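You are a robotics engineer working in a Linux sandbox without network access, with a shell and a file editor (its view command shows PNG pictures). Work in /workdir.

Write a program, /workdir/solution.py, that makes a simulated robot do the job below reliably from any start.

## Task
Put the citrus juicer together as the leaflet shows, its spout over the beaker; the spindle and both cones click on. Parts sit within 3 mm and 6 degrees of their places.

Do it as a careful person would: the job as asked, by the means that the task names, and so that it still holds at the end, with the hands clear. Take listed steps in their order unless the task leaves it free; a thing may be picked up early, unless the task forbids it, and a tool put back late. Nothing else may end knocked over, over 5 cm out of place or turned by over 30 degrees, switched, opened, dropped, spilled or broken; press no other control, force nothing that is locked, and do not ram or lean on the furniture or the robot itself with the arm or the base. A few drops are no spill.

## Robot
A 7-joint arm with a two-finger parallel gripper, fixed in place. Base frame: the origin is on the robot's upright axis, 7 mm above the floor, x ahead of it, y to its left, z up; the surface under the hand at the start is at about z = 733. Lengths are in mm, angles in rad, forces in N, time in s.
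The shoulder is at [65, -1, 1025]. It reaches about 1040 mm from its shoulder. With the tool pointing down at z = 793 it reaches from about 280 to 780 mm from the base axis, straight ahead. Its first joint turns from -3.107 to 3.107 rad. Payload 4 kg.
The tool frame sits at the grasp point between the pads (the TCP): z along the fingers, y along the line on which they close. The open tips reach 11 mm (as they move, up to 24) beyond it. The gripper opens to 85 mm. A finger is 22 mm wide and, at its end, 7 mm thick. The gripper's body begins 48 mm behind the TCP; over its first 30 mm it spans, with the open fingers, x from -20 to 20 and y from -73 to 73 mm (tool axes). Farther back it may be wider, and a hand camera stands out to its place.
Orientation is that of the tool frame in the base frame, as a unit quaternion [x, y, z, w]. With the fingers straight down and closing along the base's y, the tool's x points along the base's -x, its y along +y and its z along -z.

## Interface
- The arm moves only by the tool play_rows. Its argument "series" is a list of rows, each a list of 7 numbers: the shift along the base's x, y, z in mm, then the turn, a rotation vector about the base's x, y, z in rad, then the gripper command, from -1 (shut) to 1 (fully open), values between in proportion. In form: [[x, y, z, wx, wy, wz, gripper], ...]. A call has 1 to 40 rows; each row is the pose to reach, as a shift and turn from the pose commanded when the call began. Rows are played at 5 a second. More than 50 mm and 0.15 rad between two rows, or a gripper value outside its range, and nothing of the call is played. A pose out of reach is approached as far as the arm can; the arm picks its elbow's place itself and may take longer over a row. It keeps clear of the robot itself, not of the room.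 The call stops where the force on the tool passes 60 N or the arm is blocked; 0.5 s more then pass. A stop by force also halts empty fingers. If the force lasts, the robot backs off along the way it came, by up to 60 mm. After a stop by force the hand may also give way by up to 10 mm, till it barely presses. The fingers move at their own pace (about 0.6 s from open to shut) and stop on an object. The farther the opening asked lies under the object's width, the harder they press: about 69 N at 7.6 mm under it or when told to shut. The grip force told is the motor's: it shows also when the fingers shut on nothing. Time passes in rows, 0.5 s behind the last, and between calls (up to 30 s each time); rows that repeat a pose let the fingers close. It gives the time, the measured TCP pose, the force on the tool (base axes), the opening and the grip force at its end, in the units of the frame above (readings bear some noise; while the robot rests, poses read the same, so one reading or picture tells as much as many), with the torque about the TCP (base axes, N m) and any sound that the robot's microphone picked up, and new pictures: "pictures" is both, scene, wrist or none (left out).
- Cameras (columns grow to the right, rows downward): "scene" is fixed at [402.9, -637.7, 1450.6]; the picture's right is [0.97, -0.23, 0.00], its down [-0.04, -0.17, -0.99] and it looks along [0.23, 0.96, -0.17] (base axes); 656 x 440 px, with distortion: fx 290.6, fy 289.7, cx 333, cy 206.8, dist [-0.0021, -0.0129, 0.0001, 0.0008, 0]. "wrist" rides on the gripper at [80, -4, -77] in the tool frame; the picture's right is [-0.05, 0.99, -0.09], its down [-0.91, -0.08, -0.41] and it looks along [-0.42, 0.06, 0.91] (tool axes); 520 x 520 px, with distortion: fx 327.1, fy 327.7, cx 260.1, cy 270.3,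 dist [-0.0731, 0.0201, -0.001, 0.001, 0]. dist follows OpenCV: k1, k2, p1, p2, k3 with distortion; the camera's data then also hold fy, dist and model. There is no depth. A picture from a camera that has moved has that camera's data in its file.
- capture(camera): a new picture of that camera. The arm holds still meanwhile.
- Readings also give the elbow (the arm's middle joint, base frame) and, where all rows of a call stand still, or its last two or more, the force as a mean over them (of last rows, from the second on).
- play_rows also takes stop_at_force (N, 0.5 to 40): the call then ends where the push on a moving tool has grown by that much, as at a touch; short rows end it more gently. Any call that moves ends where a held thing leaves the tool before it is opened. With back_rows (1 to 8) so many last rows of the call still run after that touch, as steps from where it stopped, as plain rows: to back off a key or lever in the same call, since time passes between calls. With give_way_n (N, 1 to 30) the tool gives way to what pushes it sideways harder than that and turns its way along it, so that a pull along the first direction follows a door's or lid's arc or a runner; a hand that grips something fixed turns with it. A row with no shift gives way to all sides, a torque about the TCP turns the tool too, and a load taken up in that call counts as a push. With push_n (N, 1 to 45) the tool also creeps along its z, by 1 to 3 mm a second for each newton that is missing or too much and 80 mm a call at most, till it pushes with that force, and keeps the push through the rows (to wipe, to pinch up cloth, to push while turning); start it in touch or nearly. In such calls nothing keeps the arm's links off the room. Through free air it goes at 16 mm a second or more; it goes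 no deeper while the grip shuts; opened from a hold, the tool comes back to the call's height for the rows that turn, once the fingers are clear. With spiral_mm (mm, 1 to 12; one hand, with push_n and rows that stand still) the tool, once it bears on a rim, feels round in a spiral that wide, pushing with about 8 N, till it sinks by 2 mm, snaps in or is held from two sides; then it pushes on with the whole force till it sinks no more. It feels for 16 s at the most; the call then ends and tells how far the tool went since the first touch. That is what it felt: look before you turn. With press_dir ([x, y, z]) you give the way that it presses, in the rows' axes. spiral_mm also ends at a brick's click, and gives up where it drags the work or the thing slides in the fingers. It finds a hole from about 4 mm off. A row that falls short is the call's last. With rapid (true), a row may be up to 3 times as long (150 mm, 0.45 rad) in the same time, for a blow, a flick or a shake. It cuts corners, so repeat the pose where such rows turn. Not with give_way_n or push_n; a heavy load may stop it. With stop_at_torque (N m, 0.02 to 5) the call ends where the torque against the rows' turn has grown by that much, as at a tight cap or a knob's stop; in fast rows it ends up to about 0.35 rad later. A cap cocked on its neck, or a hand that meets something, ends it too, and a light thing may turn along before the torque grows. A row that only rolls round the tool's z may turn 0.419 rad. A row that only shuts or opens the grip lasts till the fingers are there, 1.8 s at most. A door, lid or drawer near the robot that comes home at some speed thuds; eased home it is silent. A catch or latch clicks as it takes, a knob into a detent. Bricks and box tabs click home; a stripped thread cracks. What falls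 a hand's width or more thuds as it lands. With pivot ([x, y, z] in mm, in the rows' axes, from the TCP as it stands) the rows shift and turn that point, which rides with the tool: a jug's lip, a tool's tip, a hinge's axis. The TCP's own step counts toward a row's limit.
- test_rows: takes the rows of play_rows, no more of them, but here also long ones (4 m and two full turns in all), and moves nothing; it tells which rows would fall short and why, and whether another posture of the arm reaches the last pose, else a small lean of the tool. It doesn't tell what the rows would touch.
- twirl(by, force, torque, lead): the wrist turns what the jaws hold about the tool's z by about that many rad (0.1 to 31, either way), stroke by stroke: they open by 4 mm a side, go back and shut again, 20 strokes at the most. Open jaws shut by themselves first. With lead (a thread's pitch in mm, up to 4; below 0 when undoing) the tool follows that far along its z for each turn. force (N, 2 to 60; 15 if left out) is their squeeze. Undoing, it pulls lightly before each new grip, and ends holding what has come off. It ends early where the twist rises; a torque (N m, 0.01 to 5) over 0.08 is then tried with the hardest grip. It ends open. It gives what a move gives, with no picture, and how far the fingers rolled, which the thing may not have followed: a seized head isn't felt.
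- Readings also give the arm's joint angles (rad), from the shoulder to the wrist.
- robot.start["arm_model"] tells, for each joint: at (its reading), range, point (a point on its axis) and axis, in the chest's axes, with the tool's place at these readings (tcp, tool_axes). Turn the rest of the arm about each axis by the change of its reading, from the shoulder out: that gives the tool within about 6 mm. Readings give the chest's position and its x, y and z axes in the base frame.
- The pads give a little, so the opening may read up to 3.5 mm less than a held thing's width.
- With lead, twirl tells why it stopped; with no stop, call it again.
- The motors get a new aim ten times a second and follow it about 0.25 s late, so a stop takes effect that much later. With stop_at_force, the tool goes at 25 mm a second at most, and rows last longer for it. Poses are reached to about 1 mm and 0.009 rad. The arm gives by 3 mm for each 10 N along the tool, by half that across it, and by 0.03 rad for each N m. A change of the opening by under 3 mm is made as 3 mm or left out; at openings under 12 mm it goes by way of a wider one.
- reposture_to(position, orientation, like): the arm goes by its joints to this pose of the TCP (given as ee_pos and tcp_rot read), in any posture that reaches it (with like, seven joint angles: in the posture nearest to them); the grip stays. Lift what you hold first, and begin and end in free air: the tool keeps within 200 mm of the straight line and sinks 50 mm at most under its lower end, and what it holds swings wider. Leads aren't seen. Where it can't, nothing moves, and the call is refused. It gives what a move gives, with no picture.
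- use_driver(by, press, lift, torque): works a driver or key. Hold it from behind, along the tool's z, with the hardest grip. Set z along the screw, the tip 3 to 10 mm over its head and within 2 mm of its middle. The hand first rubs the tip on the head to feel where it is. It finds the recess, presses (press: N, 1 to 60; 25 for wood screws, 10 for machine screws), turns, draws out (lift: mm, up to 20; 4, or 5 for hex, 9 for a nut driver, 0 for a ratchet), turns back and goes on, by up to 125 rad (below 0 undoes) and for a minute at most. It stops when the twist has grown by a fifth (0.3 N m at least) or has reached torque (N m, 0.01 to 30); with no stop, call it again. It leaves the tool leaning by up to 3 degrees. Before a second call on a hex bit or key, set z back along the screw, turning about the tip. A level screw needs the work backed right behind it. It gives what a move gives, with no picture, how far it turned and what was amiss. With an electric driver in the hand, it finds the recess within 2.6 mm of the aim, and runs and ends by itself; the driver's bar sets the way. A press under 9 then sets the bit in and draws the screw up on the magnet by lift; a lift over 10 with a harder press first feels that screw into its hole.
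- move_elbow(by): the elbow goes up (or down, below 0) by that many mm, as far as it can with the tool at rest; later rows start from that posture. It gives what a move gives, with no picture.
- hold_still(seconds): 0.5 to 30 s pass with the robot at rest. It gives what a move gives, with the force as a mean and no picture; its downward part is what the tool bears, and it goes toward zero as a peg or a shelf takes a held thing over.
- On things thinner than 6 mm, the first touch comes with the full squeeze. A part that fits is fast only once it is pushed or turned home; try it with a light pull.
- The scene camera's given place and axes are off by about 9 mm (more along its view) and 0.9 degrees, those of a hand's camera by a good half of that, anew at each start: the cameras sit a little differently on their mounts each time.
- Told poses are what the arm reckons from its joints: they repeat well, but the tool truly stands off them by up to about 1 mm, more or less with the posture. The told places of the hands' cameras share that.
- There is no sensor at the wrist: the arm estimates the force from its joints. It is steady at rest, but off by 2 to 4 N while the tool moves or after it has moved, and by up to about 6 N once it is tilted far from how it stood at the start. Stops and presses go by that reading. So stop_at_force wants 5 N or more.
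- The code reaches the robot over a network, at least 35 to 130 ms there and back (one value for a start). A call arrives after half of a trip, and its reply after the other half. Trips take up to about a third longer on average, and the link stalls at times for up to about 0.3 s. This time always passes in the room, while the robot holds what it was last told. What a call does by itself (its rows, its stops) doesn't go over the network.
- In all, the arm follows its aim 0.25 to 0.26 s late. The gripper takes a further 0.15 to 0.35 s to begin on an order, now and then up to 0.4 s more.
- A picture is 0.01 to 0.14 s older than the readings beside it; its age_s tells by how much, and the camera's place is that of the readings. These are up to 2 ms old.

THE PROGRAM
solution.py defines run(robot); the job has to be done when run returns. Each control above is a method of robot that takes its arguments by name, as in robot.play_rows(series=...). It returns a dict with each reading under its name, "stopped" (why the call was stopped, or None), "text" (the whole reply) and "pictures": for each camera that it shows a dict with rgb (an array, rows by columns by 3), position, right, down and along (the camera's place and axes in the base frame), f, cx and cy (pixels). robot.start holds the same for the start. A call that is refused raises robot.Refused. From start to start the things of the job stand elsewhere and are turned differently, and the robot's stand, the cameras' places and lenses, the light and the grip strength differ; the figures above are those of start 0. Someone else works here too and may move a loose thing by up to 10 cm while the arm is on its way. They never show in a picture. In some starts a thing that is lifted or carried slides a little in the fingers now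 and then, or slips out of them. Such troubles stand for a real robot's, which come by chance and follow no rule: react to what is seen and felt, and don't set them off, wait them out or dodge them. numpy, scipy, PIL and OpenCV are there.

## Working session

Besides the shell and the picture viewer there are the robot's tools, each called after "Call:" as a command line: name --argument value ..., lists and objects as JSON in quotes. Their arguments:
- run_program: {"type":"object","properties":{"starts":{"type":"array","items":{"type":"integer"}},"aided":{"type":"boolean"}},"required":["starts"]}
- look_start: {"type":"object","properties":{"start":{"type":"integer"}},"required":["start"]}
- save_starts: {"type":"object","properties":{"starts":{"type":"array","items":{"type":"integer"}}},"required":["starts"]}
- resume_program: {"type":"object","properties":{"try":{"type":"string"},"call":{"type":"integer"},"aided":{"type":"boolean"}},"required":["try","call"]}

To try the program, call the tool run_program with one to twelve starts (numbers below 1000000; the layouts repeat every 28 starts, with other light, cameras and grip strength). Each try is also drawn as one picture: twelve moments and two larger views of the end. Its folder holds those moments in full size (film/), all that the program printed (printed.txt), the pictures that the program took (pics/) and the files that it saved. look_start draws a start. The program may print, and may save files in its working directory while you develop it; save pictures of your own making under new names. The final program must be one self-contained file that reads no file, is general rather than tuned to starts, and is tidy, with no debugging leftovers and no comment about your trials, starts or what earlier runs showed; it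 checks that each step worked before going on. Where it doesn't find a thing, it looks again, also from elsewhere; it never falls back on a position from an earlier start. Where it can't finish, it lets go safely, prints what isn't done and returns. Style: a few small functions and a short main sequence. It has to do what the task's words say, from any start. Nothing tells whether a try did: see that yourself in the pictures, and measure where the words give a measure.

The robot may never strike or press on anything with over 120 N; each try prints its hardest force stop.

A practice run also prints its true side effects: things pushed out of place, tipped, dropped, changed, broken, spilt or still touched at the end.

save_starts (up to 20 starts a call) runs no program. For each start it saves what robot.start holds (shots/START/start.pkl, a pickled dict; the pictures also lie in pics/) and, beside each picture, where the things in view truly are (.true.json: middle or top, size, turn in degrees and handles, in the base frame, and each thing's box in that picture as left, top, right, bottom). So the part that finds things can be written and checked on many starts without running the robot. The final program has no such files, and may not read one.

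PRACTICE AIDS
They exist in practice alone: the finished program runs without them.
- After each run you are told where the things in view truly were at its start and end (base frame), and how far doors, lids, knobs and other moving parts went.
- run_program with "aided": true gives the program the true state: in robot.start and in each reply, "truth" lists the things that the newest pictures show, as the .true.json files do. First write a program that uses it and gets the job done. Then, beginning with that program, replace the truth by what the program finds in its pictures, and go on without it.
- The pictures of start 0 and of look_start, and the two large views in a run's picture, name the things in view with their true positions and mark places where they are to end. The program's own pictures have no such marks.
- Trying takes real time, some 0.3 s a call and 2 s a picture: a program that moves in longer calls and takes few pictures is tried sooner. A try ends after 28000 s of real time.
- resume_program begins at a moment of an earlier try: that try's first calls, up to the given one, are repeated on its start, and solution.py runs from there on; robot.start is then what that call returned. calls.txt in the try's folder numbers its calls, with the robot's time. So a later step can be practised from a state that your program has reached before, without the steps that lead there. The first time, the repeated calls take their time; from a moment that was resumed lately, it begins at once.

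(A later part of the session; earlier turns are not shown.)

```bash
cd /workdir; cat src/d_vision* src/e_arm*
```

```text
# ---------------------------------------------------------------- seeing

LEVEL_SLACK = (5, 5, 0, 0, 0, 0)
FULL_SLACK = (3, 3, 3, 0.1, 0.1, 0.1)


@dataclass
class Calibration:
    """What has to be measured before parts can be told by their size."""
    mount: np.ndarray       # true pose of the hand camera in the frame of its told pose
    scale: float = 1.0      # size of the parts against the nominal size
    table: float = 740.0    # height of the table top
    cast: tuple = (0, 0, 0)  # logarithm of the colour in which grey shows


def told_pose(picture):
    pose = np.eye(4)
    pose[:3] = np.transpose([picture[key] for key in ("right", "down", "along", "position")])
    return pose


class View:
    """One picture of the hand camera, less what the given convex bodies cover."""

    def __init__(self, picture, calibration, bodies):
        self.lens, self.calibration, self.told = picture, calibration, told_pose(picture)
        self.image = cv2.GaussianBlur(picture["rgb"].astype(np.float32), (0, 0), 0.7)
        self.free = np.pad(np.ones(np.subtract(self.image.shape[:2], 8), np.uint8), 4)
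        for body in bodies:
            self.hide(body)
        slope = (cv2.Sobel(self.image, -1, 1, 0) + 1j * cv2.Sobel(self.image, -1, 0, 1)) / 8
        power, doubled = (abs(slope) ** 2).sum(2), (slope ** 2).sum(2)
        self.grain = max(np.sqrt(np.median(power)), 0.7)
        real, imaginary, power = (cv2.GaussianBlur(layer, (0, 0), 0.8) for layer in (doubled.real, doubled.imag, power))
        self.edge_field = (real + 1j * imaginary) / (power + (2.5 * self.grain) ** 2)

    @cached_property
    def colours(self):
        red, green, blue = (np.log(self.image + 8) - self.calibration.cast).transpose(2, 0, 1)
        light = np.log(self.image.max(2) + 8)
        light -= np.median(light[self.free > 0])
        return {"blue": ramp(np.minimum(blue, green + 0.1) - red, 0.04, 0.2),
                "green": ramp(green - blue, 0.15, 0.4) * ramp(green - red, -0.1, 0.05),
                "orange": ramp(red - blue, 0.35, 0.7) * ramp(red - green, 0.05, 0.25),
                "wood": ramp(red - blue, 0.1, 0.28) * ramp(light, 0, 0.3),
                "metal": ramp(abs(red - blue), 0.4, 0.2),
                "pale": ramp(abs(red - blue), 0.4, 0.2) * ramp(light, -0.8, -0.1),
                "black": ramp(light, -0.1, -0.5)}

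    def blurred(self):
        """The same view with wider edges, for a rough search."""
        view, field = copy(self), self.edge_field
        real, imaginary, size = (cv2.GaussianBlur(layer, (0, 0), 3) for layer in (field.real, field.imag, abs(field)))
        view.edge_field = (real + 1j * imaginary) / (size + 0.15)
        return view

    def camera(self):
        return self.told @ self.calibration.mount

    def project(self, points):
        camera, lens = self.camera(), self.lens
        local = (points - camera[:3, 3]) @ camera[:3, :3]
        depth = np.maximum(local[..., 2], 1)
        x, y = local[..., 0] / depth, local[..., 1] / depth
        k1, k2, p1, p2, _ = lens["dist"]
        r2 = np.minimum(x * x + y * y, 2.5)
        radial = 1 + k1 * r2 + k2 * r2 * r2 + 2 * np.clip(p1 * y + p2 * x, -0.01, 0.01)
        return np.stack([lens["f"] * (x * radial + p2 * r2) + lens["cx"],
                         lens["fy"] * (y * radial + p1 * r2) + lens["cy"]], -1)

    def pixels(self, pose, points, shifts=0):
        """Where points of a shape at that pose show in the picture."""
        return self.project(apply(pose, points * self.calibration.scale) + shifts)

    def index(self, pixels):
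        height, width = self.free.shape
        return (np.clip(pixels[..., 1] + 0.5, 0, height - 1).astype(int),
                np.clip(pixels[..., 0] + 0.5, 0, width - 1).astype(int))

    def share_of(self, shape, pose):
        return self.free[self.index(self.pixels(pose, shape.hull))].mean()

    def hide(self, body):
        outline = cv2.convexHull(np.int32(self.project(body)))
        cv2.fillConvexPoly(self.free, outline, 0)
        cv2.polylines(self.free, [outline], True, 0, 7)

    def outline(self, shapes, pose):
        """The edge points of shapes that are in sight: in their frame, as pixels, and their normals."""
        eye = apply(np.linalg.inv(pose), self.camera()[:3, 3]) / self.calibration.scale
        strokes = np.concatenate([shape.edges(eye) for shape in shapes], 1)
        pixels, ends = self.pixels(pose, strokes)
        normals = (ends - pixels)[:, ::-1] * (1, -1)
        return strokes[0], pixels, normals / (np.linalg.norm(normals, axis=1)[:, None] + 1e-9)

    def agreement(self, shape, pose, shifts):
        """For the edges and for each solid's colour, at each shift of the pose: the points that match and that show."""
        points, _, normals = self.outline([shape], pose)
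        some = slice(0, None, len(points) // 70 + 1)
        where = self.index(self.pixels(pose, points[some], shifts[:, None]))
        votes = [((self.edge_field[where] * (normals[some] @ (1, -1j)) ** 2).real, self.free[where])]
        for solid in shape.screens:
            where = self.index(self.pixels(pose, solid.core, shifts[:, None]))
            votes.append((self.colours[solid.colour][where], self.free[where] * 4))
        return [((match * shown).sum(1), shown.sum(1)) for match, shown in votes]

    def pairs(self, shapes, pose, reach):
        """Outline points, each with the picture's edge about within reach pixels, a normal and a weight."""
        points, pixels, normals = self.outline(shapes, pose)
        offsets = np.arange(-2 * reach - 1, 2 * reach + 1.1, 0.5)
        lines = np.float32(pixels[:, None] + offsets[:, None] * normals[:, None])
        colours = cv2.remap(self.image, lines, None, cv2.INTER_CUBIC)
        slope = np.linalg.norm(colours[:, 2:] - colours[:, :-2], axis=2)
        before, here, after = slope[:, :-2], slope[:, 1:-1], slope[:, 2:]
        peaks = (here >= before) & (here > after) & (here > 2.5 * self.grain)
        merit = peaks * np.sqrt(here) * np.exp(-0.5 * (offsets[2:-2] / reach) ** 2)
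        best = np.arange(len(points)), merit.argmax(1)
        bend = np.minimum(before[best] - 2 * here[best] + after[best], -1e-6)
        found = pixels + normals * (offsets[2:-2][best[1]] + (before[best] - after[best]) / bend / 4)[:, None]
        weights = here[best] / np.hypot(here[best], 6 * self.grain)
        keep = peaks.any(1) & (self.free[self.index(pixels)] > 0)
        return points[keep], found[keep], normals[keep], weights[keep]

    def misfit(self, pose, pairs):
        """Distances in pixels between outline points and their edges, with outliers toned down."""
        points, found, normals, weights = pairs
        gaps = ((self.pixels(pose, points) - found) * normals).sum(1)
        return weights * np.sign(gaps) * np.sqrt(np.log1p((gaps / 0.5) ** 2))


def best_first(entries):
    return sorted(entries, key=lambda entry: -entry[0])


def search(shape, views, poses, shifts):
    """Each pose at its best shift, with a score of up to 1; the best comes first."""
    found = [(0.0, poses[0])]
    for pose in poses:
        results = [view.agreement(shape, pose, shifts) for view in views
                   if view.free[view.index(view.pixels(pose, shape.hull[::23], shifts[::47, None]))].any()]
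        if results:
            edges, *colours = (matched / (shown + 15) for matched, shown in np.sum(results, axis=0))
            scores = edges * np.prod(colours, axis=0) ** (1 / len(colours))
            found.append((scores.max(), pose_of(shifts[scores.argmax()]) @ pose))
    return best_first(found)


def refine(shapes, views, pose, slack, frame=None):
    """Fits a pose to the edges; slack is about how far it may shift along and turn about frame's axes."""
    frame = pose_of(pose[:3, 3]) if frame is None else frame
    start, steps = np.linalg.inv(frame) @ pose, np.zeros(6)

    def moved(steps):
        return frame @ pose_of(*(steps * slack).reshape(2, 3)) @ start

    def misfit(steps):
        return np.concatenate([4 * steps] + [view.misfit(moved(steps), pair) for view, pair in zip(views, pairs)])

    for reach in (3, 2, 1.5, 1):
        pairs = [view.pairs(shapes, moved(steps), reach) for view in views]
        steps = least_squares(misfit, steps, max_nfev=15).x
    return moved(steps)


def closeness(shapes, views, pose):
    """The share of the outline that lies right on an edge."""
    near, shown = 0, 15
    for view in views:
        points, found, _, weights = view.pairs(shapes, pose, 1)
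        near += weights @ np.exp(-((view.pixels(pose, points) - found) ** 2).sum(1))
        shown += view.free[view.index(view.outline(shapes, pose)[1])].sum()
    return near / shown


def best_heading(pointer, views, pose):
    """Turns a pose about its own axis till its pointer matches."""
    poses = [pose @ pose_of(turn=UP * angle) for angle in all_round(240)]
    return search(pointer, views, poses, grid(0, 1))[0][1]


def best_fits(shapes, views, poses, slack, frame=None):
    poses = [refine(shapes, views, pose, slack, frame) for pose in poses]
    return best_first([(closeness(shapes, views, pose), pose) for pose in poses])


def match(shapes, views, poses, shifts, slack=LEVEL_SLACK):
    """The closest fit of a round shape and its pointer, if any, near one of the poses, and its score."""
    rough = [pose for score, pose in search(shapes[0], views, poses, shifts)[:8] if score > 0.08]
    if not rough:
        return 0.0, poses[0]
    fits = best_fits(shapes[:1], views, rough, slack)
    fits[0] = best_fits(shapes[:1], views, shifted(fits[0][1], grid(2.5, 2.5)), slack)[0]
    for pointer in shapes[1:]:
        fits = best_fits(shapes, views, [best_heading(pointer, views, pose) for _, pose in fits[:4]], (*slack[:5], 0.1))
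    score, pose = fits[0]
    return score * ramp(search(shapes[-1], views, [pose], grid(0, 1))[0][0], 0, 0.12), pose


def colour_cast(views):
    tones = np.log(np.vstack([view.image[::8, ::8].reshape(-1, 3) for view in views]) + 8)
    tones -= tones.mean(1, keepdims=True)
    return np.median(tones[np.ptp(tones, axis=1) < 0.3], axis=0)


def calibrate(views, base):
    """Fits the camera's mount, the table's height and the parts' size to views of the base; gives its pose."""
    calibration, pairs = views[0].calibration, []
    for view in views:
        sight = view.camera()[:3, 3] - apply(base, 100 * UP)
        shifts = np.vstack([grid(24, 1.5) + sight * share for share in np.linspace(-0.16, 0.16, 17)])
        alone = search(BASE.shape, [view], [base], shifts)[0][1]
        alone = refine([BASE.shape], [view], alone, (10, 10, 20, 0.02, 0.02, 0))
        pairs.append(view.pairs([BASE.shape], alone, 1.5))

    def adopt(values):
        calibration.mount = pose_of(3 * values[:3], 0.006 * values[3:6])
        calibration.table, calibration.scale = values[8:10]
        return pose_of(values[6:9], UP * values[10])

    def misfit(values):
        pose = adopt(values)
        return np.concatenate([values[:6]] + [view.misfit(pose, pair) for view, pair in zip(views, pairs)])

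    def settle(values, shapes):
        for reach in (2, 1.5, 1):
            pairs[:] = [view.pairs(shapes, adopt(values), reach) for view in views]
            values = least_squares(misfit, values, x_scale="jac", max_nfev=30).x
        return values

    values = least_squares(misfit, np.r_[np.zeros(6), base[:3, 3], 1, 0], x_scale="jac", max_nfev=60).x
    values = settle(values, [BASE.shape])
    values[10] = heading_of(best_heading(BASE.pointer, views, adopt(values))[:, 0])
    return adopt(settle(values, BASE.shapes))


# ---------------------------------------------------------------- the arm

SHOULDER = np.array([62.0, 0, 1025])
LEAST_SPAN = 270        # from the shoulder to the wrist
FULL_SPAN = 722
FULL_TWIST = 2.75       # of the last joint


def fingertip(opening):
    """How far the fingers reach beyond the TCP."""
    return np.sqrt(57 ** 2 - (opening / 2 - 5) ** 2) - 32.5


def hand_bodies(opening):
    """The fingers, their links, the gripper's body and the cameras, as point sets in the tool frame."""
    half, tip = opening / 2, fingertip(opening)
    finger = [((-11, half, tip), (11, half + 7, tip - 12)), ((-11, half, tip - 12), (11, half + 14, tip - 40)),
              ((-19, half, tip - 40), (19, half + 30, tip - 60)), ((-20, 0, -48), (20, 45 + half / 2, -90))]
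    boxes = [np.multiply(box, (1, side, 1)) for box in finger for side in (1, -1)]
    boxes += [((-38, -38, -70), (38, 38, -160)), ((62, -16, -80), (96, 16, -115)),
              ((-67, -21, -85), (-35, 21, -125)), ((30, -46, -135), (68, 46, -165))]
    return [np.stack(np.meshgrid(*np.linspace(*box, 3).T), -1).reshape(-1, 3) for box in boxes]


def bearing(position):
    return heading_of(position - SHOULDER)


def distance_out(position):
    return np.linalg.norm((position - SHOULDER)[..., :2], axis=-1)


def wrist_span(tool):
    return np.linalg.norm(apply(tool, -310 * UP) - SHOULDER)


def wrist_bend(tool):
    """How far the tool is bent down from the line of the forearm, with the elbow up."""
    reach = apply(tool, -310 * UP) - SHOULDER
    span, outward = np.linalg.norm(reach), level(heading_of(reach))
    forearm = np.arcsin(reach[2] / span) - np.arccos(np.clip((span ** 2 + 314 ** 2 - 421 ** 2) / (628 * span), -1, 1))
    return wrap(forearm - np.arctan2(tool[2, 2], tool[:3, 2] @ outward))


def pointing_down(position, heading, lean=0.0):
    """A tool pose with the camera's side toward heading, and the fingers leaning that way."""
    return pose_of(position, UP * heading) @ pose_of(turn=-lean * Y) @ pose_of(turn=np.pi * X)


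def within_reach(tool, about=None):
    """Leans the tool outward or inward as far as the arm needs."""
    for _ in range(60):
        excess = wrist_span(tool) - np.clip(wrist_span(tool), LEAST_SPAN, FULL_SPAN)
        if not excess:
            break
        tool = turned(tool, 0.02 * np.sign(excess) * level(bearing(tool[:3, 3]) - np.pi / 2), about)
    return tool


def to_polar(tool, twist=0.0):
    """Distance, bearing, height, twist of the last joint (the one near that given) and lean of a tool pose."""
    lean, toward = swing(-UP, tool[:3, 2]), bearing(tool[:3, 3])
    twist += wrap(heading_of(turned(tool, -lean)[:, 0]) - toward - twist)
    return np.array([distance_out(tool[:3, 3]), toward, tool[2, 3], twist, *lean])


def from_polar(distance, toward, height, twist, *lean):
    position = SHOULDER * (1, 1, 0) + distance * level(toward) + height * UP
    return turned(pointing_down(position, toward + twist), lean)


def eased_path(start, end):
    """Poses between two polar poses, round the shoulder, in steps that the arm can take."""
    for count in range(1, 400, 2):
        shares = 0.5 - 0.5 * np.cos(np.linspace(0, np.pi, count + 1))
        path = [within_reach(from_polar(*(start + share * (end - start)))) for share in shares]
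        if all(np.linalg.norm((b - a)[:3, 3]) < 40 and np.linalg.norm(turn_between(a, b)) < 0.14
               for a, b in zip(path, path[1:])):
            break
    return path[1:]


class Arm:
    def __init__(self, robot):
        self.robot, self.reply, self.opening, self.clicked = robot, robot.start, 85, False
        self.camera = np.linalg.inv(self.tool) @ told_pose(robot.start["pictures"]["wrist"])

    @property
    def tool(self):
        return pose_of(self.reply["ee_pos"], Rotation.from_quat(self.reply["tcp_rot"]).as_rotvec())

    @property
    def width(self):
        return self.reply["gripper_width"]

    def play(self, path, **options):
        """Goes through the poses; tells whether a touch ended it."""
        start = self.tool
        for first in range(0, len(path), 40):
            piece = path[first:first + 40]
            rows = [np.r_[(pose - start)[:3, 3], turn_between(start, pose), self.opening / 42.5 - 1].tolist()
                    for pose in piece]
            self.reply, start = self.robot.play_rows(series=rows, **options), piece[-1]
            self.clicked |= any(line.startswith("heard") and ("snap" in line or "click" in line)
                                for line in self.reply["text"].splitlines())
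            if "as much as was asked" in self.reply["text"]:
                return True
            if self.reply["stopped"] or "out of reach" in self.reply["text"]:
                raise Trouble(self.reply["stopped"] or "a pose is out of reach")
        return False

    def go(self, *poses, **options):
        """Moves through free air by way of the poses and comes to rest."""
        stops = [to_polar(self.tool, self.reply["joint angles"][6])] + [to_polar(pose) for pose in poses]
        path = [pose for start, end in zip(stops, stops[1:]) for pose in eased_path(start, end)]
        self.play(path + path[-1:] * 2, **options)

    def feel_down(self, depth, force=8, step=2.0):
        """Goes straight down till a touch; gives the depth that is left."""
        start = self.tool
        depths = np.linspace(0, depth, int(abs(depth) / step) + 2)[1:]
        self.play([pose_of(-UP * down) @ start for down in depths], stop_at_force=force)
        return depth - (start - self.tool)[2, 3]

    def stand_up(self):
        """Takes the posture that all moves are planned from: elbow up, wrist untwisted, high over the table."""
        toward = float(bearing(self.tool[:3, 3]))
        tool = from_polar(500, toward, SHOULDER[2] + 125, 0, 0, 0, 0)
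        self.reply = self.robot.reposture_to(position=tool[:3, 3].tolist(), like=[toward, 0.5, 0, 0.9, 0, 1.75, 0],
                                             orientation=Rotation.from_matrix(tool[:3, :3]).as_quat().tolist())

    def straighten(self):
        """Brings the elbow back up where it has drifted aside."""
        if abs(self.reply["joint angles"][2]) > 0.5:
            with suppress(self.robot.Refused):
                self.reply = self.robot.move_elbow(by=300)

    def viewpoint(self, target, twist, lean, distance=0.0):
        """The tool pose from which the camera has the target before it at that distance."""
        sight = apply(self.camera, distance * np.array([0, -0.2, 1]))
        return within_reach(pointing_down(target, bearing(target) + twist, lean) @ pose_of(-sight), target)

    def set_fingers(self, opening):
        self.opening = float(np.clip(opening, 0, 85))
        self.play([self.tool] * 4)
```

```bash
cd /workdir; cat src/f_scene*
```

```text
# ---------------------------------------------------------------- keeping track of the parts

FOUND = 0.4     # least score of a match


class Scene:
    """Where the parts are: loose, in the hand or fitted."""

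    def __init__(self, arm):
        self.arm, self.calibration = arm, Calibration(np.eye(4))
        self.poses, self.fitted = {}, [BASE]
        self.homes = {}     # where each part last lay on the table
        self.held, self.in_hand = None, None

    @property
    def scale(self):
        return self.calibration.scale

    @property
    def table(self):
        return self.calibration.table

    @property
    def loose(self):
        return [part for part in LEAFLET_ORDER if part not in self.fitted and part is not self.held]

    @property
    def anchor(self):
        """The uppermost wide part of the juicer."""
        return [part for part in self.fitted if part.shape.radius > 50][-1]

    def body(self, part, pose=None):
        hull = np.vstack([shape.hull for shape in part.shapes])
        return apply(self.poses[part] if pose is None else pose, hull * self.scale)

    def top_of(self, parts):
        return max((self.body(part)[:, 2].max() for part in parts), default=self.table + 200)

    def seat(self, part):
        seat = self.poses[BASE] @ pose_of(np.multiply(part.seat, self.scale), UP * np.pi / 2 * (part is PADDLE))
        if part.guide is not BASE:
            seat[:2, 3] = self.poses[part.guide][:2, 3]
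        return seat

    def obstacles(self, parts, among=None):
        """Upright cylinders round the parts, as rows of x, y, radius and top; a fence of thin ones round a place."""
        rows = []
        for part in parts:
            for solid in sum((shape.solids for shape in part.shapes), ()):
                points = apply(self.poses[part], solid.hull * self.scale)
                middle, radius = cv2.minEnclosingCircle(np.float32(points[:, :2]))
                if among is not None and np.linalg.norm(among[:2] - middle) < radius:
                    rows.extend(np.insert(points, 2, 4, axis=1))
                else:
                    rows.append((*middle, radius, points[:, 2].max()))
        return np.array(rows)

    def way_to(self, tool):
        """Up, across above all the parts, and down."""
        points = np.vstack(hand_bodies(0) + ([self.body(self.held, self.in_hand)] if self.held else [40 * UP]))
        hang = max(pose[2, 3] - apply(pose, points)[:, 2].min() for pose in (tool, self.arm.tool))
        height = self.top_of(self.poses) + hang + 25
        return raised_to(self.arm.tool, height), raised_to(tool, height), tool

    def look(self, *way):
        self.arm.go(*way, pictures="wrist")
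        fingers = [apply(self.arm.tool, body) for body in hand_bodies(self.arm.width)[:8]]
        view = View(self.arm.reply["pictures"]["wrist"], self.calibration, fingers)
        if self.held:
            self.see_held(view)
        return view

    def look_down(self, eye):
        view = self.look(*self.way_to(self.arm.viewpoint(eye, 0, 0.35))[:2])
        self.arm.straighten()
        return view

    def look_round(self, position, height):
        """From above and from three sides, since a spout may hide and a flat top may glare."""
        sides = level(bearing(position) + np.array([1, 3, 5]) * np.pi / 3)
        return [self.look_down(position + height * (UP + 0.22 * side)) for side in sides]

    def sweep(self, bearings, distance):
        if abs(bearings[-1] - bearing(self.arm.tool[:3, 3])) < abs(bearings[0] - bearing(self.arm.tool[:3, 3])):
            bearings = bearings[::-1]
        return [self.look_down(from_polar(distance, toward, self.table + 470, 0, 0, 0, 0)[:3, 3]) for toward in bearings]

    def tiles(self, middle, radius):
        return [pose_of((middle + shift) * (1, 1, 0) + UP * self.table) for shift in grid(radius, 80)
                if np.linalg.norm(shift) <= radius + 40 and 190 < distance_out(middle + shift) < 980]

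    def survey(self):
        """Finds the base, calibrates on it, and finds the other parts round it."""
        for distance in (640, 540, 720):
            views = self.sweep(np.linspace(-1.6, 1.6, 8), distance)
            self.calibration.cast = colour_cast(views)
            shifts = grid(40, 3, (-24, 0, 24))
            score, base = best_first([search(BASE.shape, [view], self.tiles(view.told[:3, 3], 320), shifts)[0]
                                      for view in views])[0]
            if score > 0.2:
                break
        else:
            raise Trouble("the juicer base is nowhere to be seen")
        base[2, 3] = self.table
        for stance in ((2.5, 0.1, 200), (1.3, 0.45, 280), (0, -0.1, 220), (0, 0.7, 240), (-1.3, 0, 200), (-2.5, 0.3, 280)):
            views.append(self.look(self.arm.viewpoint(apply(base, 100 * UP), *stance)))
        self.poses[BASE] = calibrate([view for view in views if view.share_of(BASE.shape, base) > 0.8], base)
        self.identify(views, {part: self.tiles(base[:3, 3], 560) for part in self.loose})

    def best_match(self, part, views, tiles):
        if part is SPINDLE:
            return match([SPINDLE_IN_BLOCK], views, [tile @ pose_of(4 * UP) for tile in tiles], grid(40, 2))
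        return match(part.shapes, views, tiles, grid(40, 2))

    def match_fallen(self, part, views, place):
        """The best fit of a part that lies any way up round a place, on the table or on other parts."""
        shape, poses = part.shape, []
        middle, step = shape.hull.mean(0) * self.scale, min(12 / np.hypot(shape.radius, shape.height / 2), 0.3)
        for tilt in tilts(2.2 if shape.height > 1.5 * shape.radius else 0.9, step):
            pose = pose_of(place * (1, 1, 0), tilt) @ pose_of(-middle)
            poses.append(pose_of(UP * (self.table - apply(pose, shape.hull * self.scale)[:, 2].min())) @ pose)
        shifts = np.vstack([grid(210, 5), grid(90, 5, np.arange(10, self.top_of(self.fitted) - self.table, 10))])
        rough = search(shape, [view.blurred() for view in views], poses, shifts)[:20]
        poses = [turned(pose, pose[:3, :3] @ tilt, apply(pose, middle))
                 for _, pose in rough for tilt in tilts(0.6 * step, 0.3 * step)]
        return match(part.shapes, views, poses, grid(6, 2, range(-6, 7, 2)), FULL_SLACK)

    def identify(self, views, places):
        """Looks for each part at its places on the table; gives the scores of those that it found."""
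        matches = [(*self.best_match(part, views, tiles), part) for part, tiles in places.items()]
        scores = {}
        for score, pose, part in best_first(matches):
            taken = self.obstacles([*self.fitted, *scores])
            if score > FOUND and all(np.linalg.norm(taken[:, :2] - pose[:2, 3], axis=1) > taken[:, 2]):
                self.poses[part] = self.homes[part] = pose
                scores[part] = score
        return scores

    def find_nearby(self, part):
        """Looks for a part and its neighbours round the place where it was last."""
        place, disturbed = self.poses[part][:3, 3], self.poses[part] is not self.homes.get(part)
        views = self.look_round(place * (1, 1, 0) + UP * self.table, 330)
        shown = [other for other in self.loose if other in self.poses and
                 (other is part or max(view.share_of(other.shape, self.poses[other]) for view in views) > 0.8)]
        scores = self.identify(views, {other: self.tiles(self.poses[other][:3, 3], 160) for other in shown})
        if disturbed or part not in scores:
            score, pose = self.match_fallen(part, views, place)
            self.checked = [scores.get(part, 0), score, pose, pose]
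            if score > max(FOUND, 1.15 * scores.get(part, 0)):
                self.poses[part], scores[part] = pose, score
        return part in scores

    def find_on_juicer(self, part):
        """Looks for a part in its seat, or caught above it."""
        seat, shapes = self.seat(part), [part.seated] if part.seated else part.shapes
        views = self.look_round(seat[:3, 3], 230)
        score, pose = match(shapes, views, [seat], grid(0, 1), (2, 2, 3, 0.02, 0.02, 0))
        step = 0.22 if part is RING else 0.1
        tilted = [turned(seat, tilt) for tilt in tilts(3 * step, step)]
        other_score, other_pose = match(shapes, views, tilted, grid(9, 1.5, range(3, part.sink + 12, 3)), FULL_SLACK)
        self.checked = [score, other_score]
        if 0.9 * other_score > score:
            score, pose = other_score, other_pose
        if score > FOUND:
            self.poses[part] = pose
        self.checked += [pose, seat]
        return score > FOUND

    def is_seated(self, part):
        pose, seat = self.poses[part], self.seat(part)
        rise = abs(pose - seat)[2, 3] + tilt_of(pose) * (part.seated or part.shape).radius
        return apart(pose, seat) < 4 and rise < 3 + 4 * part.clicks

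    def accept(self, part):
        """From now on the part belongs to the juicer."""
        seat = self.seat(part)
        seat[:2, 3] = apply(self.poses[part], (part.seated or part.shape).hull.mean(0))[:2]
        self.poses[part] = seat
        self.fitted.append(part)

    def locate(self, part):
        """Looks for a loose part where it was last, and all over the table if it has gone."""
        if part in self.poses and apart(self.poses[part], self.seat(part)) < 20 and self.find_on_juicer(part):
            return
        if part in self.poses and self.find_nearby(part) or self.find_on_juicer(part):
            return
        base = self.poses[BASE][:3, 3]
        for distance in (640, 480):
            views = self.sweep(np.clip(bearing(base) + np.linspace(-0.8, 0.8, 5), -1.7, 1.7), distance)
            if part not in self.identify(views, {other: self.tiles(base, 640) for other in self.loose}):
                score, pose = best_first([self.match_fallen(part, [view], view.told[:3, 3]) for view in views])[0]
                if score < FOUND:
                    continue
                self.poses[part] = pose
            if self.find_nearby(part):
                return
        raise Trouble(f"the {part.name} is nowhere to be seen")

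    def locate_juicer(self):
        anchor, last = self.anchor, self.poses[self.anchor]
        views = self.look_round(apply(last, UP * anchor.shape.height), 270)
        score, pose = match(anchor.shapes, views, shifted(last, grid(80, 80)), grid(40, 2))
        if score < 0.3:
            raise Trouble("the juicer is nowhere to be seen")
        self.move_juicer(pose @ np.linalg.inv(last))

    def track(self, part, shape, view):
        """The level shift of a part from where it was last seen, if it is still about there."""
        last = self.poses[part]
        score, pose = match([shape], [view], shifted(last, grid(7.5, 1.5)), grid(0, 1))
        self.track_score = score
        if score < 0.3:
            raise Trouble(f"the {part.name} is not where it was")
        return pose @ np.linalg.inv(last)

    def track_juicer(self, view, guide):
        landmark = guide if guide is DISH else self.anchor
        self.move_juicer(self.track(landmark, landmark.shape, view))
        if guide is not landmark:
            self.poses[guide] = refine([guide.seated or guide.shape], [view], self.poses[guide], (1, 1, 0, 0, 0, 0))

    def move_juicer(self, motion):
        for part in self.fitted:
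            self.poses[part] = motion @ self.poses[part]

    def gap(self):
        """How high the held part is over its seat."""
        return (self.arm.tool @ self.in_hand - self.seat(self.held))[2, 3]

    def fingers_fit(self, part):
        return abs(part.width * self.scale - 1 - self.arm.width) < 3.5

    def release(self):
        self.poses[self.held], self.held = self.arm.tool @ self.in_hand, None

    def see_held(self, view):
        """Measures how the held part sits in the fingers, and leaves it out of the view."""
        if not self.fingers_fit(self.held):
            raise Trouble(f"the {self.held.name} is not in the fingers")
        part, tool = self.held, self.arm.tool
        pads = tool @ pose_of(UP * (fingertip(self.arm.width) - 11))
        pads = turned(pads, swing(pads[:3, 2], -UP))
        pose = tool @ self.in_hand
        slack = (1, 1, 2, 0.03, 0.03, 0.05 * (part is PADDLE))
        if part is RING:
            poses, slack = shifted(pose, grid(3, 1.5)), (1, 1, 0, 0, 0, 0)
        else:
            droops = np.linspace(-0.35, 0.35, 29) if part is STRAINER else [0]
            poses = [turned(pose, pads[:3, 0] * droop, pads[:3, 3]) for droop in droops]
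            poses = [pose] + [slid for _, slid in search(part.shape, [view], poses, UP * np.arange(-12, 4, 0.5)[:, None])[:6]]
        self.held_score, pose = best_fits(part.shapes, [view], poses, slack, pads)[0]
        self.in_hand = np.linalg.inv(tool) @ pose
        view.hide(apply(pose, part.shape.hull * self.scale))
```

```bash
cd /workdir; cat src/g_job*
```

```text
# ---------------------------------------------------------------- choosing a grip

UNFIT = 100     # cost of a pose that the arm can't take


def cheapest(options):
    return min(options, key=lambda option: option[0])


def opening_for(scene, part):
    return part.width * scene.scale + 14


def awkwardness(tool):
    """The cost of a tool pose for the arm."""
    span, bend, (distance, _, _, twist, *_) = wrist_span(tool), wrist_bend(tool), to_polar(tool)
    return (UNFIT * (span > FULL_SPAN or abs(twist) > FULL_TWIST or bend > 1.9) + 0.3 * abs(twist) + 10 * max(0, 0.4 - bend)
            + (max(0, span - 690) ** 2 + max(0, 300 - span) ** 2 + max(0, 270 - distance) ** 2) / 200)


def crowding(scene, tool, hand, obstacles, position):
    """The cost of coming near the obstacles, the table, or the leaflet, which leans back from beyond the parts."""
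    points = apply(tool, hand)
    aside = np.linalg.norm(points[:, None, :2] - obstacles[:, :2], axis=2) - obstacles[:, 2]
    gap = min(np.maximum(aside, points[:, 2:] - obstacles[:, 3]).min(), points[hand[:, 2] < -48, 2].min() - scene.table)
    beyond = distance_out(points) - max(distance_out(position) + 45, 600) - 0.5 * (points[:, 2] - scene.table)
    return (max(0, 20 - gap) ** 2 + max(0, beyond.max()) ** 2) / 40 + 10 * max(0, 4 - gap)


def hover_pose(scene, part, tool, in_hand):
    """Above and behind a tool pose, from where the camera sees the juicer's top past the held part."""
    ahead, eye, seat = np.cross(UP, tool[:3, 1]), (tool @ scene.arm.camera)[:3, 3], scene.seat(part)[:3, 3]
    rise = max(scene.top_of(scene.fitted) + 25 - seat[2], 0)
    sight = apply(tool @ in_hand, part.shape.hull * scene.scale) - eye
    shadow = (eye - seat) @ ahead + (sight @ ahead / -sight[:, 2]).max() * (eye[2] + rise - scene.top_of([scene.anchor]))
    return pose_of(UP * rise - max(shadow + 40, 50) * ahead) @ tool


def best_placing(scene, part, in_hand, place):
    """The cheapest tool pose that brings a part which is held like this to its place, and its cost."""
    hand = np.vstack(hand_bodies(opening_for(scene, part)))
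    obstacles = scene.obstacles([other for other in scene.poses if other is not part])
    obstacles = obstacles[np.linalg.norm(obstacles[:, :2] - place[:2, 3], axis=1) > 60]
    tool, options = scene.seat(part) @ np.linalg.inv(in_hand), []
    hover = np.linalg.inv(tool) @ hover_pose(scene, part, tool, in_hand)
    for spin in [0.0] if part is BOWL else all_round(36):
        tool = place @ pose_of(turn=UP * spin) @ np.linalg.inv(in_hand)
        cost = awkwardness(pose_of(UP * (part.sink + 30)) @ tool) + crowding(scene, tool, hand, obstacles, place[:3, 3])
        cost += 0.05 * awkwardness(tool @ hover)
        options.append((cost + 20 * (part is PADDLE and abs(np.sin(spin)) > 0.01), tool))
    return cheapest(options)


def grip_on(scene, part, spin, lean, side):
    """The tool pose of a grip on a loose part, with the fingertips clear of what it rests on."""
    height = part.grip * scene.scale + 11 * (abs(np.sin(lean)) + np.cos(lean))
    tip = fingertip(part.width * scene.scale)
    tool = scene.poses[part] @ pointing_down(UP * height, spin, lean) @ pose_of((0, side * part.offset * scene.scale, 11 - tip))
    hang = 11 * abs(tool[2, 0]) - tip * tool[2, 2]
    return raised_to(tool, scene.body(part)[:, 2].min() + hang + 1.5)


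def best_grip(scene, part):
    """The grip that suits both the part's place and its seat, in the part's frame, and its cost."""
    pose, hand = scene.poses[part], np.vstack(hand_bodies(opening_for(scene, part)))
    obstacles = scene.obstacles([other for other in scene.poses if other is not part], scene.body(part).mean(0))
    spins = [spin for spin in all_round(36) if part is not PADDLE or abs(np.sin(spin)) < 0.55]

    def cost_of(tool):
        return (max(awkwardness(tool), awkwardness(pose_of(UP * 45) @ tool)) + 1000 * tool[2, 1] ** 2
                + crowding(scene, tool, hand, obstacles, pose[:3, 3]))

    options = []
    for lean in np.arange(part.least_lean, 1.31 if tilt_of(pose) > 1 else 0.81, 0.1):
        for side in (1, -1) if part.offset else (0,):
            picks = [(cost_of(tool), tool) for tool in (grip_on(scene, part, spin, lean, side) for spin in spins)]
            for cost, tool in picks if part.pointer else [cheapest(picks)]:
                cost += best_placing(scene, part, np.linalg.inv(tool) @ pose, scene.seat(part))[0]
                options.append((cost + max(6 * lean, -12 * lean), np.linalg.inv(pose) @ tool))
    return cheapest(options)


# ---------------------------------------------------------------- the job

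def pick_up(scene, part, grip):
    arm = scene.arm
    arm.opening = min(opening_for(scene, part), 85)
    tips = apply(scene.poses[part] @ grip, np.vstack(hand_bodies(arm.opening)[:2]))
    above = pose_of(UP * (scene.top_of([part]) + 15 - tips[:, 2].min()))
    view = scene.look(*scene.way_to(above @ scene.poses[part] @ grip))
    in_block = part is SPINDLE and scene.poses[part] is scene.homes.get(part)
    pose = scene.track(part, SPINDLE_IN_BLOCK if in_block else part.shape, view) @ scene.poses[part]
    scene.poses[part] = pose
    arm.go(above @ pose @ grip)
    if arm.feel_down(above[2, 3], force=10, step=4) > 4:
        raise Trouble(f"the hand met something above the {part.name}")
    arm.set_fingers(part.width * scene.scale - part.squeeze)
    if not scene.fingers_fit(part):
        raise Trouble(f"the fingers missed the {part.name}")
    scene.held, scene.in_hand = part, np.linalg.inv(arm.tool) @ scene.poses.pop(part)


def line_up(scene, part):
    """Carries the part to the juicer, looks at both and holds it just over its seat; gives the pose it is to take."""
    arm, tool = scene.arm, best_placing(scene, part, scene.in_hand, scene.seat(part))[1]
    spin = np.linalg.inv(scene.seat(part)) @ tool @ scene.in_hand
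    scene.track_juicer(scene.look(*scene.way_to(hover_pose(scene, part, tool, scene.in_hand))[:2]), part.guide)
    if tilt_of(tool @ scene.in_hand) > 0.15 + 0.2 * (part is RING):
        raise Trouble(f"the {part.name} hangs askew in the fingers")
    arm.go(*scene.way_to(scene.seat(part) @ spin @ np.linalg.inv(scene.in_hand))[:2])
    arm.feel_down(scene.gap() - part.sink * scene.scale - 6, force=10, step=4)
    if part is RING:
        scene.track_juicer(scene.look(arm.tool), BASE)
    return scene.seat(part) @ spin


def nudges(part):
    """Small shifts of a seat; for the keyed bowl, also turns."""
    shifts = [size * level(step * np.pi / 3) for size in (0, 1, 2) for step in ((0, 3, 1, 4, 2, 5) if size else (0,))]
    turns = (0, 0.035, -0.035) if part is BOWL else (0,)
    return [pose_of(shift, UP * turn) for shift in shifts for turn in turns]


def lower_into_seat(scene, part, seat):
    """Lowers the part by touch; where it lands on a rim, tries again a little to the side."""
    arm, allowed = scene.arm, part.short * scene.scale
    for nudge in nudges(part):
        arm.go(raised_to(seat @ nudge @ np.linalg.inv(scene.in_hand), arm.tool[2, 3] + 3))
        before = np.inf
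        while allowed < scene.gap() < before - 1:
            force, before = 8 if before == np.inf else 12, scene.gap()
            arm.feel_down(before + force, force, step=1.5)
        if scene.gap() > allowed or part is RING:
            scene.look(arm.tool)
        if scene.gap() <= allowed:
            return
    raise Trouble(f"the {part.name} does not go in")


def level_ring(scene):
    """Hooks the high side of a ring that has tipped on its boss outward, then pushes it down astride the boss."""
    arm, low = scene.arm, heading_of(scene.poses[RING][:3, 2])
    top = apply(scene.seat(RING), UP * (RING.sink * scene.scale + fingertip(0)))

    def go_to(position, heading, opening):
        arm.go(scene.way_to(arm.tool)[0])
        arm.set_fingers(opening)
        arm.go(*scene.way_to(min((pointing_down(position, heading + flip) for flip in all_round(2)), key=awkwardness)))

    go_to(top + 3 * UP + 26 * level(low), low, 0)
    arm.play([pose_of(-way * level(low)) @ arm.tool for way in range(1, 36)], stop_at_force=6)
    go_to(top + 20 * UP, low + np.pi / 2, 22 * scene.scale + 4)
    arm.feel_down(28, force=15)
    arm.go(scene.way_to(arm.tool)[0])


def let_go(scene):
    """Opens the fingers a little and draws the hand up."""
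    arm = scene.arm
    if scene.held:
        scene.release()
    arm.set_fingers(arm.width + 16)
    arm.go(scene.way_to(arm.tool)[0])


def free_hand(scene):
    """Sets what the hand still holds back on the table."""
    arm = scene.arm
    for _ in range(3):
        with suppress(Trouble):
            if scene.held and scene.fingers_fit(scene.held):
                home = scene.homes[scene.held]
                scene.look(*scene.way_to(best_placing(scene, scene.held, scene.in_hand, home)[1])[:2])
                arm.go(pose_of(50 * UP) @ best_placing(scene, scene.held, scene.in_hand, home)[1])
                arm.feel_down(54)
            return let_go(scene)


def touch_with_tips(scene, point):
    arm, above = scene.arm, point + 12 * UP
    arm.set_fingers(0)
    arm.go(*scene.way_to(within_reach(pointing_down(above, bearing(above)) @ pose_of(-UP * fingertip(0)), above)))
    arm.feel_down(24, step=1.5)


def click_home(scene, part):
    """Presses on the part's top with the shut fingers, harder step by step, till it clicks."""
    arm = scene.arm
    touch_with_tips(scene, apply(scene.poses[part], UP * part.shape.height * scene.scale))
    pressed = 0
    while not arm.clicked and arm.reply["ft_force"][2] < 49 and pressed < 36:
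        arm.play([pose_of(-3 * UP) @ arm.tool])
        pressed += 3
    arm.go(pose_of(UP * (pressed + 20)) @ arm.tool)
    if not arm.clicked:
        raise Trouble(f"the {part.name} does not click on")


def fit(scene, part):
    arm = scene.arm
    arm.opening = 85
    scene.locate(part)
    if not scene.is_seated(part):
        if part is RING and apart(scene.poses[part], scene.seat(part)) < 12:
            level_ring(scene)
        else:
            pick_up(scene, part, best_grip(scene, part)[1])
            seat = line_up(scene, part)
            arm.clicked = False
            lower_into_seat(scene, part, seat)
            let_go(scene)
        arm.opening = 85
        if not (scene.find_on_juicer(part) and scene.is_seated(part)):
            raise Trouble(f"the {part.name} is not in its seat")
    if part.clicks and not arm.clicked:
        click_home(scene, part)
    scene.accept(part)


def fit_patiently(scene, part):
    for attempt in range(6):
        try:
            if attempt:
                scene.locate_juicer()
            return fit(scene, part)
        except Trouble as trouble:
            print(f"Fitting the {part.name}: {trouble}")
            free_hand(scene)
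    raise Trouble(f"the {part.name} could not be fitted")


def run(robot):
    scene = Scene(Arm(robot))
    try:
        scene.arm.stand_up()
        scene.survey()
        for part in LEAFLET_ORDER:
            fit_patiently(scene, part)
        scene.arm.go(pose_of(60 * UP) @ scene.arm.tool)
        print("The juicer is put together.")
    except (Trouble, robot.Refused) as trouble:
        free_hand(scene)
        print(f"Stopped: {trouble}. Not fitted: {', '.join(part.name for part in scene.loose)}.")
```

```bash
cd /workdir; cat dev/wrap.py; cat dev/an.py; cat dev/tl.py; cat dev/sm.py; cat runs/030_start178/printed.txt; dmesg 2>/dev/null | tail
```

```text
# ---- development wrapper
import pickle, inspect, traceback, time
NAMES={'juicer base':BASE,'drip dish':DISH,'juice beaker':BEAKER,'seal ring':RING,'drive spindle':SPINDLE,'spouted juice bowl':BOWL,'pulp strainer':STRAINER,'pulp paddle':PADDLE,'small lime cone':LIME_CONE,'large orange cone':ORANGE_CONE,'dust cover':COVER}
_scene=[]
_init=Scene.__init__
def _i(self,*a): _init(self,*a); _scene.append(self)
Scene.__init__=_i
class Spy:
    def __init__(s,r): s.r,s.start,s.Refused,s.log=r,r.start,r.Refused,[dict(r.start,where=['start'],part='')]
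    def state(s):
        if _scene:
            c=_scene[0];s.log[-1]['state']=dict(poses={p.name:q.copy() for p,q in c.poses.items()},held=c.held and c.held.name,in_hand=c.in_hand,cal=(c.calibration.mount,c.scale,c.table,c.calibration.cast),homes={p.name:q.copy() for p,q in c.homes.items()},fitted=[p.name for p in c.fitted],checked=c.__dict__.pop('checked',None),held_score=c.__dict__.pop('held_score',None),track_score=c.__dict__.pop('track_score',None))
    def __getattr__(s,name):
        def f(**kw):
            s.state();r=getattr(s.r,name)(**kw);fr=inspect.currentframe().f_back;w=[];part=''
            while fr and fr.f_code.co_name!='run':
                w.append(fr.f_code.co_name);part=getattr(fr.f_locals.get('part'),'name',part);fr=fr.f_back
            s.log.append(dict(r,where=w,part=part,kw=kw,call=name));return r
        return f
_run=run
def run(robot):
    s=Spy(robot);t=time.time()
    try: _run(s)
    except Exception: print(traceback.format_exc()[-900:])
    s.state();pickle.dump(s.log,open('log.pkl','wb'));print('calls',len(s.log),'real',round(time.time()-t),'cpu',round(time.process_time()))
from cal import *
import re
BY={p.name:p for p in NAMES.values()};TN={p.name:n for n,p in NAMES.items()}
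STD=('time_s','ee_pos','tcp_rot','ft_force','ft_torque','gripper_width','gripper_force','joint angles','elbow','chest position','chest axes',"joints allow a turn about the tool's z of",'mean force')
def load(s):
    p=sorted(glob.glob(f'/workdir/runs/*{"" if "_" in str(s) else "_start"}{s}/log.pkl'))[-1];L=pickle.load(open(p,'rb'))
    if len(L[-1]['state']['cal'])==3:
        cast=colour_cast([mk(r,Calibration(np.eye(4))) for r in L[1:12] if r.get('pictures')]);old=p.split('/')[-2]<'014'
        for r in L:
            st=r['state'];M,S,z=st['cal'];st['cal']=M,S/(1+.0035*old),z+.9*old,cast;st['poses']={n:pose_of(UP*.9*old)@q for n,q in st['poses'].items()}
    return L
HH={'dust cover':86,'drive spindle':82,'seal ring':10,'juicer base':116}
def err(r,name,pose,S):
    t=[t for t in r.get('truth',[]) if t['name']==TN[name]]
    if not t: return None
    t=t[0];p=BY[name];c=apply(pose,S*np.array([37.5 if p is BASE else 15 if p is BOWL else 0,0,HH.get(name,p.shape.height)/2]))
    y=tool_of(r)[:3,1];e=c-t['centre'];x=np.cross(UP,y)
    return np.array([e@x,e@y,e[2],np.degrees(tilt_of(pose)),t['tilt'],np.degrees(wrap(heading_of(pose[:,0])-np.radians(t['yaw']-90))) if p in(BASE,BOWL) else 0])
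def f(a,d=1): return '-' if a is None else '['+' '.join(f'{v:.{d}f}' for v in a)+']'
def show(s,pat):
    L=load(s)
    for i,r in enumerate(L):
        w=[x for x in r['where'] if x not in('play','go','fit','fit_patiently','<listcomp>','<genexpr>')];tag=f"{i} {r['part'][-8:]} {'/'.join(w[::-1])}"
        if not re.search(pat,tag): continue
        st=r.get('state');o=[tag,f(r['ee_pos']),f(r['ft_force'],0),f"w{r['gripper_width']}/{r['gripper_force']:.0f}"]
        if r.get('pictures') and st and i:
            S=st['cal'][1]
            if st['held']: o+=['held',f(err(r,st['held'],tool_of(r)@st['in_hand'],S)),f"{st['held_score'] or 0:.2f}",'guide',f(err(r,BY[st['held']].guide.name,st['poses'][BY[st['held']].guide.name],S))]
            elif st['checked']: c=st['checked'];o+=[f'chk {c[0]:.2f}/{c[1]:.2f}',f((c[2]-c[3])[:3,3]),f(err(r,r['part'],c[2],S))]
            elif r['part'] in st['poses']: o+=['err',f(err(r,r['part'],st['poses'][r['part']],S))]
        o+=[re.sub('the force on the tool changed.*','touch',l)[:200] for l in r['text'].split('\n') if l.split(':')[0] not in STD and i]
        print(*o)
def pics(s,pat,sz=320):
    out=[]
    for i,r in enumerate(load(s)):
        w=[x for x in r['where'] if x not in('play','go','fit','fit_patiently','look')];tag=f"{i} {r['part'][-8:]} {'/'.join(w[::-1])}"
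        if not r.get('pictures') or not re.search(pat,tag): continue
        st=r['state'];v=mk(r,Calibration(*st['cal']));p=BY.get(r['part']);P=tool_of(r)@st['in_hand'] if st['held'] else st['checked'][2] if st['checked'] else st['poses'].get(r['part'])
        im=draw(v,[p.shape,p.pointer],P,sz,2,40) if P is not None and sz>0 else cv2.resize(v.lens['rgb'],(abs(sz),abs(sz)),interpolation=cv2.INTER_AREA)
        out.append(cv2.putText(im,f'{s} '+tag,(3,14),0,.45,(255,255,0),1))
    return out
if __name__=='__main__':
    if len(sys.argv)>3: sheet([im for s in sys.argv[1].split(',') for im in pics(s,sys.argv[2],int(sys.argv[4]))],int(sys.argv[3]))
    else:
        for s in sys.argv[1].split(','): print('#',s);show(s,sys.argv[2])
from an import *
L=load(sys.argv[1])
for i,r in list(enumerate(L))[int(sys.argv[2]):int(sys.argv[3])]:
    print(i,r['where'][1:2],f(r['ee_pos']),f(r['ft_force'],0),r['gripper_width'],r['gripper_force'],[(t['centre'],t['yaw'],t['tilt']) for t in r['truth'] if re.search(sys.argv[4],t['name'])] if r.get('pictures') else '',(r['stopped'] or '')[8:40])
from an import *
import os
def summary(s,verbose):
    L=load(s);out=[];TR={}
    for r in L: TR.update({t['name']:t for t in r.get('truth') or []})
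    for p in LEAFLET_ORDER:
        R=[(i,r) for i,r in enumerate(L) if r['part']==p.name]
        if not R: continue
        n=sum(r['where'][:3]==['play','go','lower_into_seat'] for i,r in R)-sum(r['where'][:4]==['play','go','look','line_up'] for i,r in R)
        o=[]
        for i,r in R:
            st=r['state'];S=st['cal'][1]
            if st['checked']: c=st['checked'];d=(c[2]-c[3])[:3,3];o+=[f'c{c[0]:.2f}/{c[1]:.2f} xy{np.hypot(*d[:2]):.1f} z{d[2]:.1f} t{tilt_of(c[2])*p.shape.radius:.1f}']
            if r['where'][1:4]==['set_fingers','let_go','fit']: o+=[f"gap{st['poses'][p.name][2,3]-st['cal'][2]-p.seat[2]*S:.1f}"]
            if 'line_up' in r['where'] and r.get('pictures'): o+=[f"h{st['held_score'] or 0:.2f} k{st['track_score'] or 0:.2f}"]
            if 'pick_up' in r['where'] and r.get('pictures'): o+=[f"@{i} p{st['track_score'] or 0:.2f}"]
        out.append((p.name.split()[0 if 'cone' in p.name else 1][:6],n,' '.join(o)))
    if verbose:
        print('#',s);[print(*x) for x in out if re.search(verbose,x[0])]
    else: print(s,' '.join(f'{a}:{n}' for a,n,_ in out),'| thud',[(i,r['part'][-6:]) for i,r in enumerate(L) if 'thud' in r['text'] or 'left the tool' in r['text']],'q3',max(abs(r['joint angles'][2]) for r in L))
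if __name__=='__main__':
    for s in eval(f'[*{sys.argv[1]}]') if 'range' in sys.argv[1] else sys.argv[1].split(','): summary(s,sys.argv[2] if len(sys.argv)>2 else '')
Fitting the juice bowl: stopped in row 5: the held thing left the tool; the commanded pose is now the measured one
Fitting the juice bowl: a pose is out of reach
Fitting the juice bowl: a pose is out of reach
Fitting the juice bowl: a pose is out of reach
Fitting the juice bowl: stopped in row 5: the held thing left the tool; the commanded pose is now the measured one
Fitting the juice bowl: a pose is out of reach
Stopped: the juice bowl could not be fitted. Not fitted: juice bowl, pulp strainer, pulp paddle, lime cone, orange cone, dust cover.
calls 208 real 3063 cpu 791
```

```bash
cd /workdir; cat /tmp/bash_jobs.1000/683604d7e527/stdout | tail -30
```

```text
166 lime cone 0.64 up 0.30 [0.3 0.3 0.4 103.2 103.0 0.0] 41s
166 juice beaker 0.55 up 0.00 [-0.2 0.4 -1.2 87.8 87.0 0.0] 62s
166 seal ring 0.61 up 0.32 [-0.4 -0.3 0.2 47.7 132.0 0.0] 21s
166 orange cone 0.70 up 0.27 [-0.3 -0.5 0.6 119.6 119.0 0.0] 48s
166 juice bowl 0.60 up 0.23 [-0.5 -0.1 0.3 25.7 26.0 2.3] 57s
166 dust cover 0.64 up 0.38 [-0.4 0.0 -0.3 18.7 18.0 0.0] 88s
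167 juice beaker 0.50 up 0.07 [0.3 0.8 -1.1 87.4 87.0 0.0] 69s
167 orange cone 0.69 up 0.27 [-0.1 0.7 -1.4 113.4 115.0 0.0] 50s
168 drive spindle 0.43 up 0.00 [-14.4 -68.0 -14.7 21.8 22.0 0.0] 66s
168 juice beaker 0.65 up 0.24 [-0.0 1.5 -1.1 88.2 88.0 0.0] 76s
168 seal ring 0.19 up 0.00 [-120.4 801.1 -0.8 58.5 90.0 0.0] 20s
168 lime cone 0.68 up 0.36 [-0.1 1.1 -0.2 112.1 112.0 0.0] 52s
168 pulp paddle 0.17 up 0.21 [26.7 -90.9 732.4 41.0 90.0 0.0] 28s
169 drive spindle 0.83 up 0.13 [0.6 0.3 1.1 87.3 90.0 0.0] 70s
168 dust cover 0.38 up 0.33 [-72.0 -212.1 31.9 36.4 142.0 0.0] 91s
169 orange cone 0.77 up 0.56 [0.5 -4.2 0.9 17.1 19.0 0.0] 60s
169 juice beaker 0.00 up 0.00 [149.1 -36.7 758.1 129.0 87.0 0.0] 78s
169 pulp paddle 0.00 up 0.00 - 28s
169 pulp strainer 0.82 up 0.82 - 56s
169 dust cover 0.56 up 0.59 - 98s
169 juice bowl 0.66 up 0.66 - 64s
171 lime cone 0.67 up 0.33 [0.2 0.2 0.2 102.6 103.0 0.0] 74s
171 juice beaker 0.44 up 0.18 [0.4 -0.7 -0.9 86.8 88.0 0.0] 104s
171 pulp strainer 0.79 up 0.32 [-0.2 0.2 0.3 15.3 15.0 0.0] 282s
171 dust cover 0.45 up 0.32 [87.3 -22.6 13.3 26.3 18.0 0.0] 709s
```

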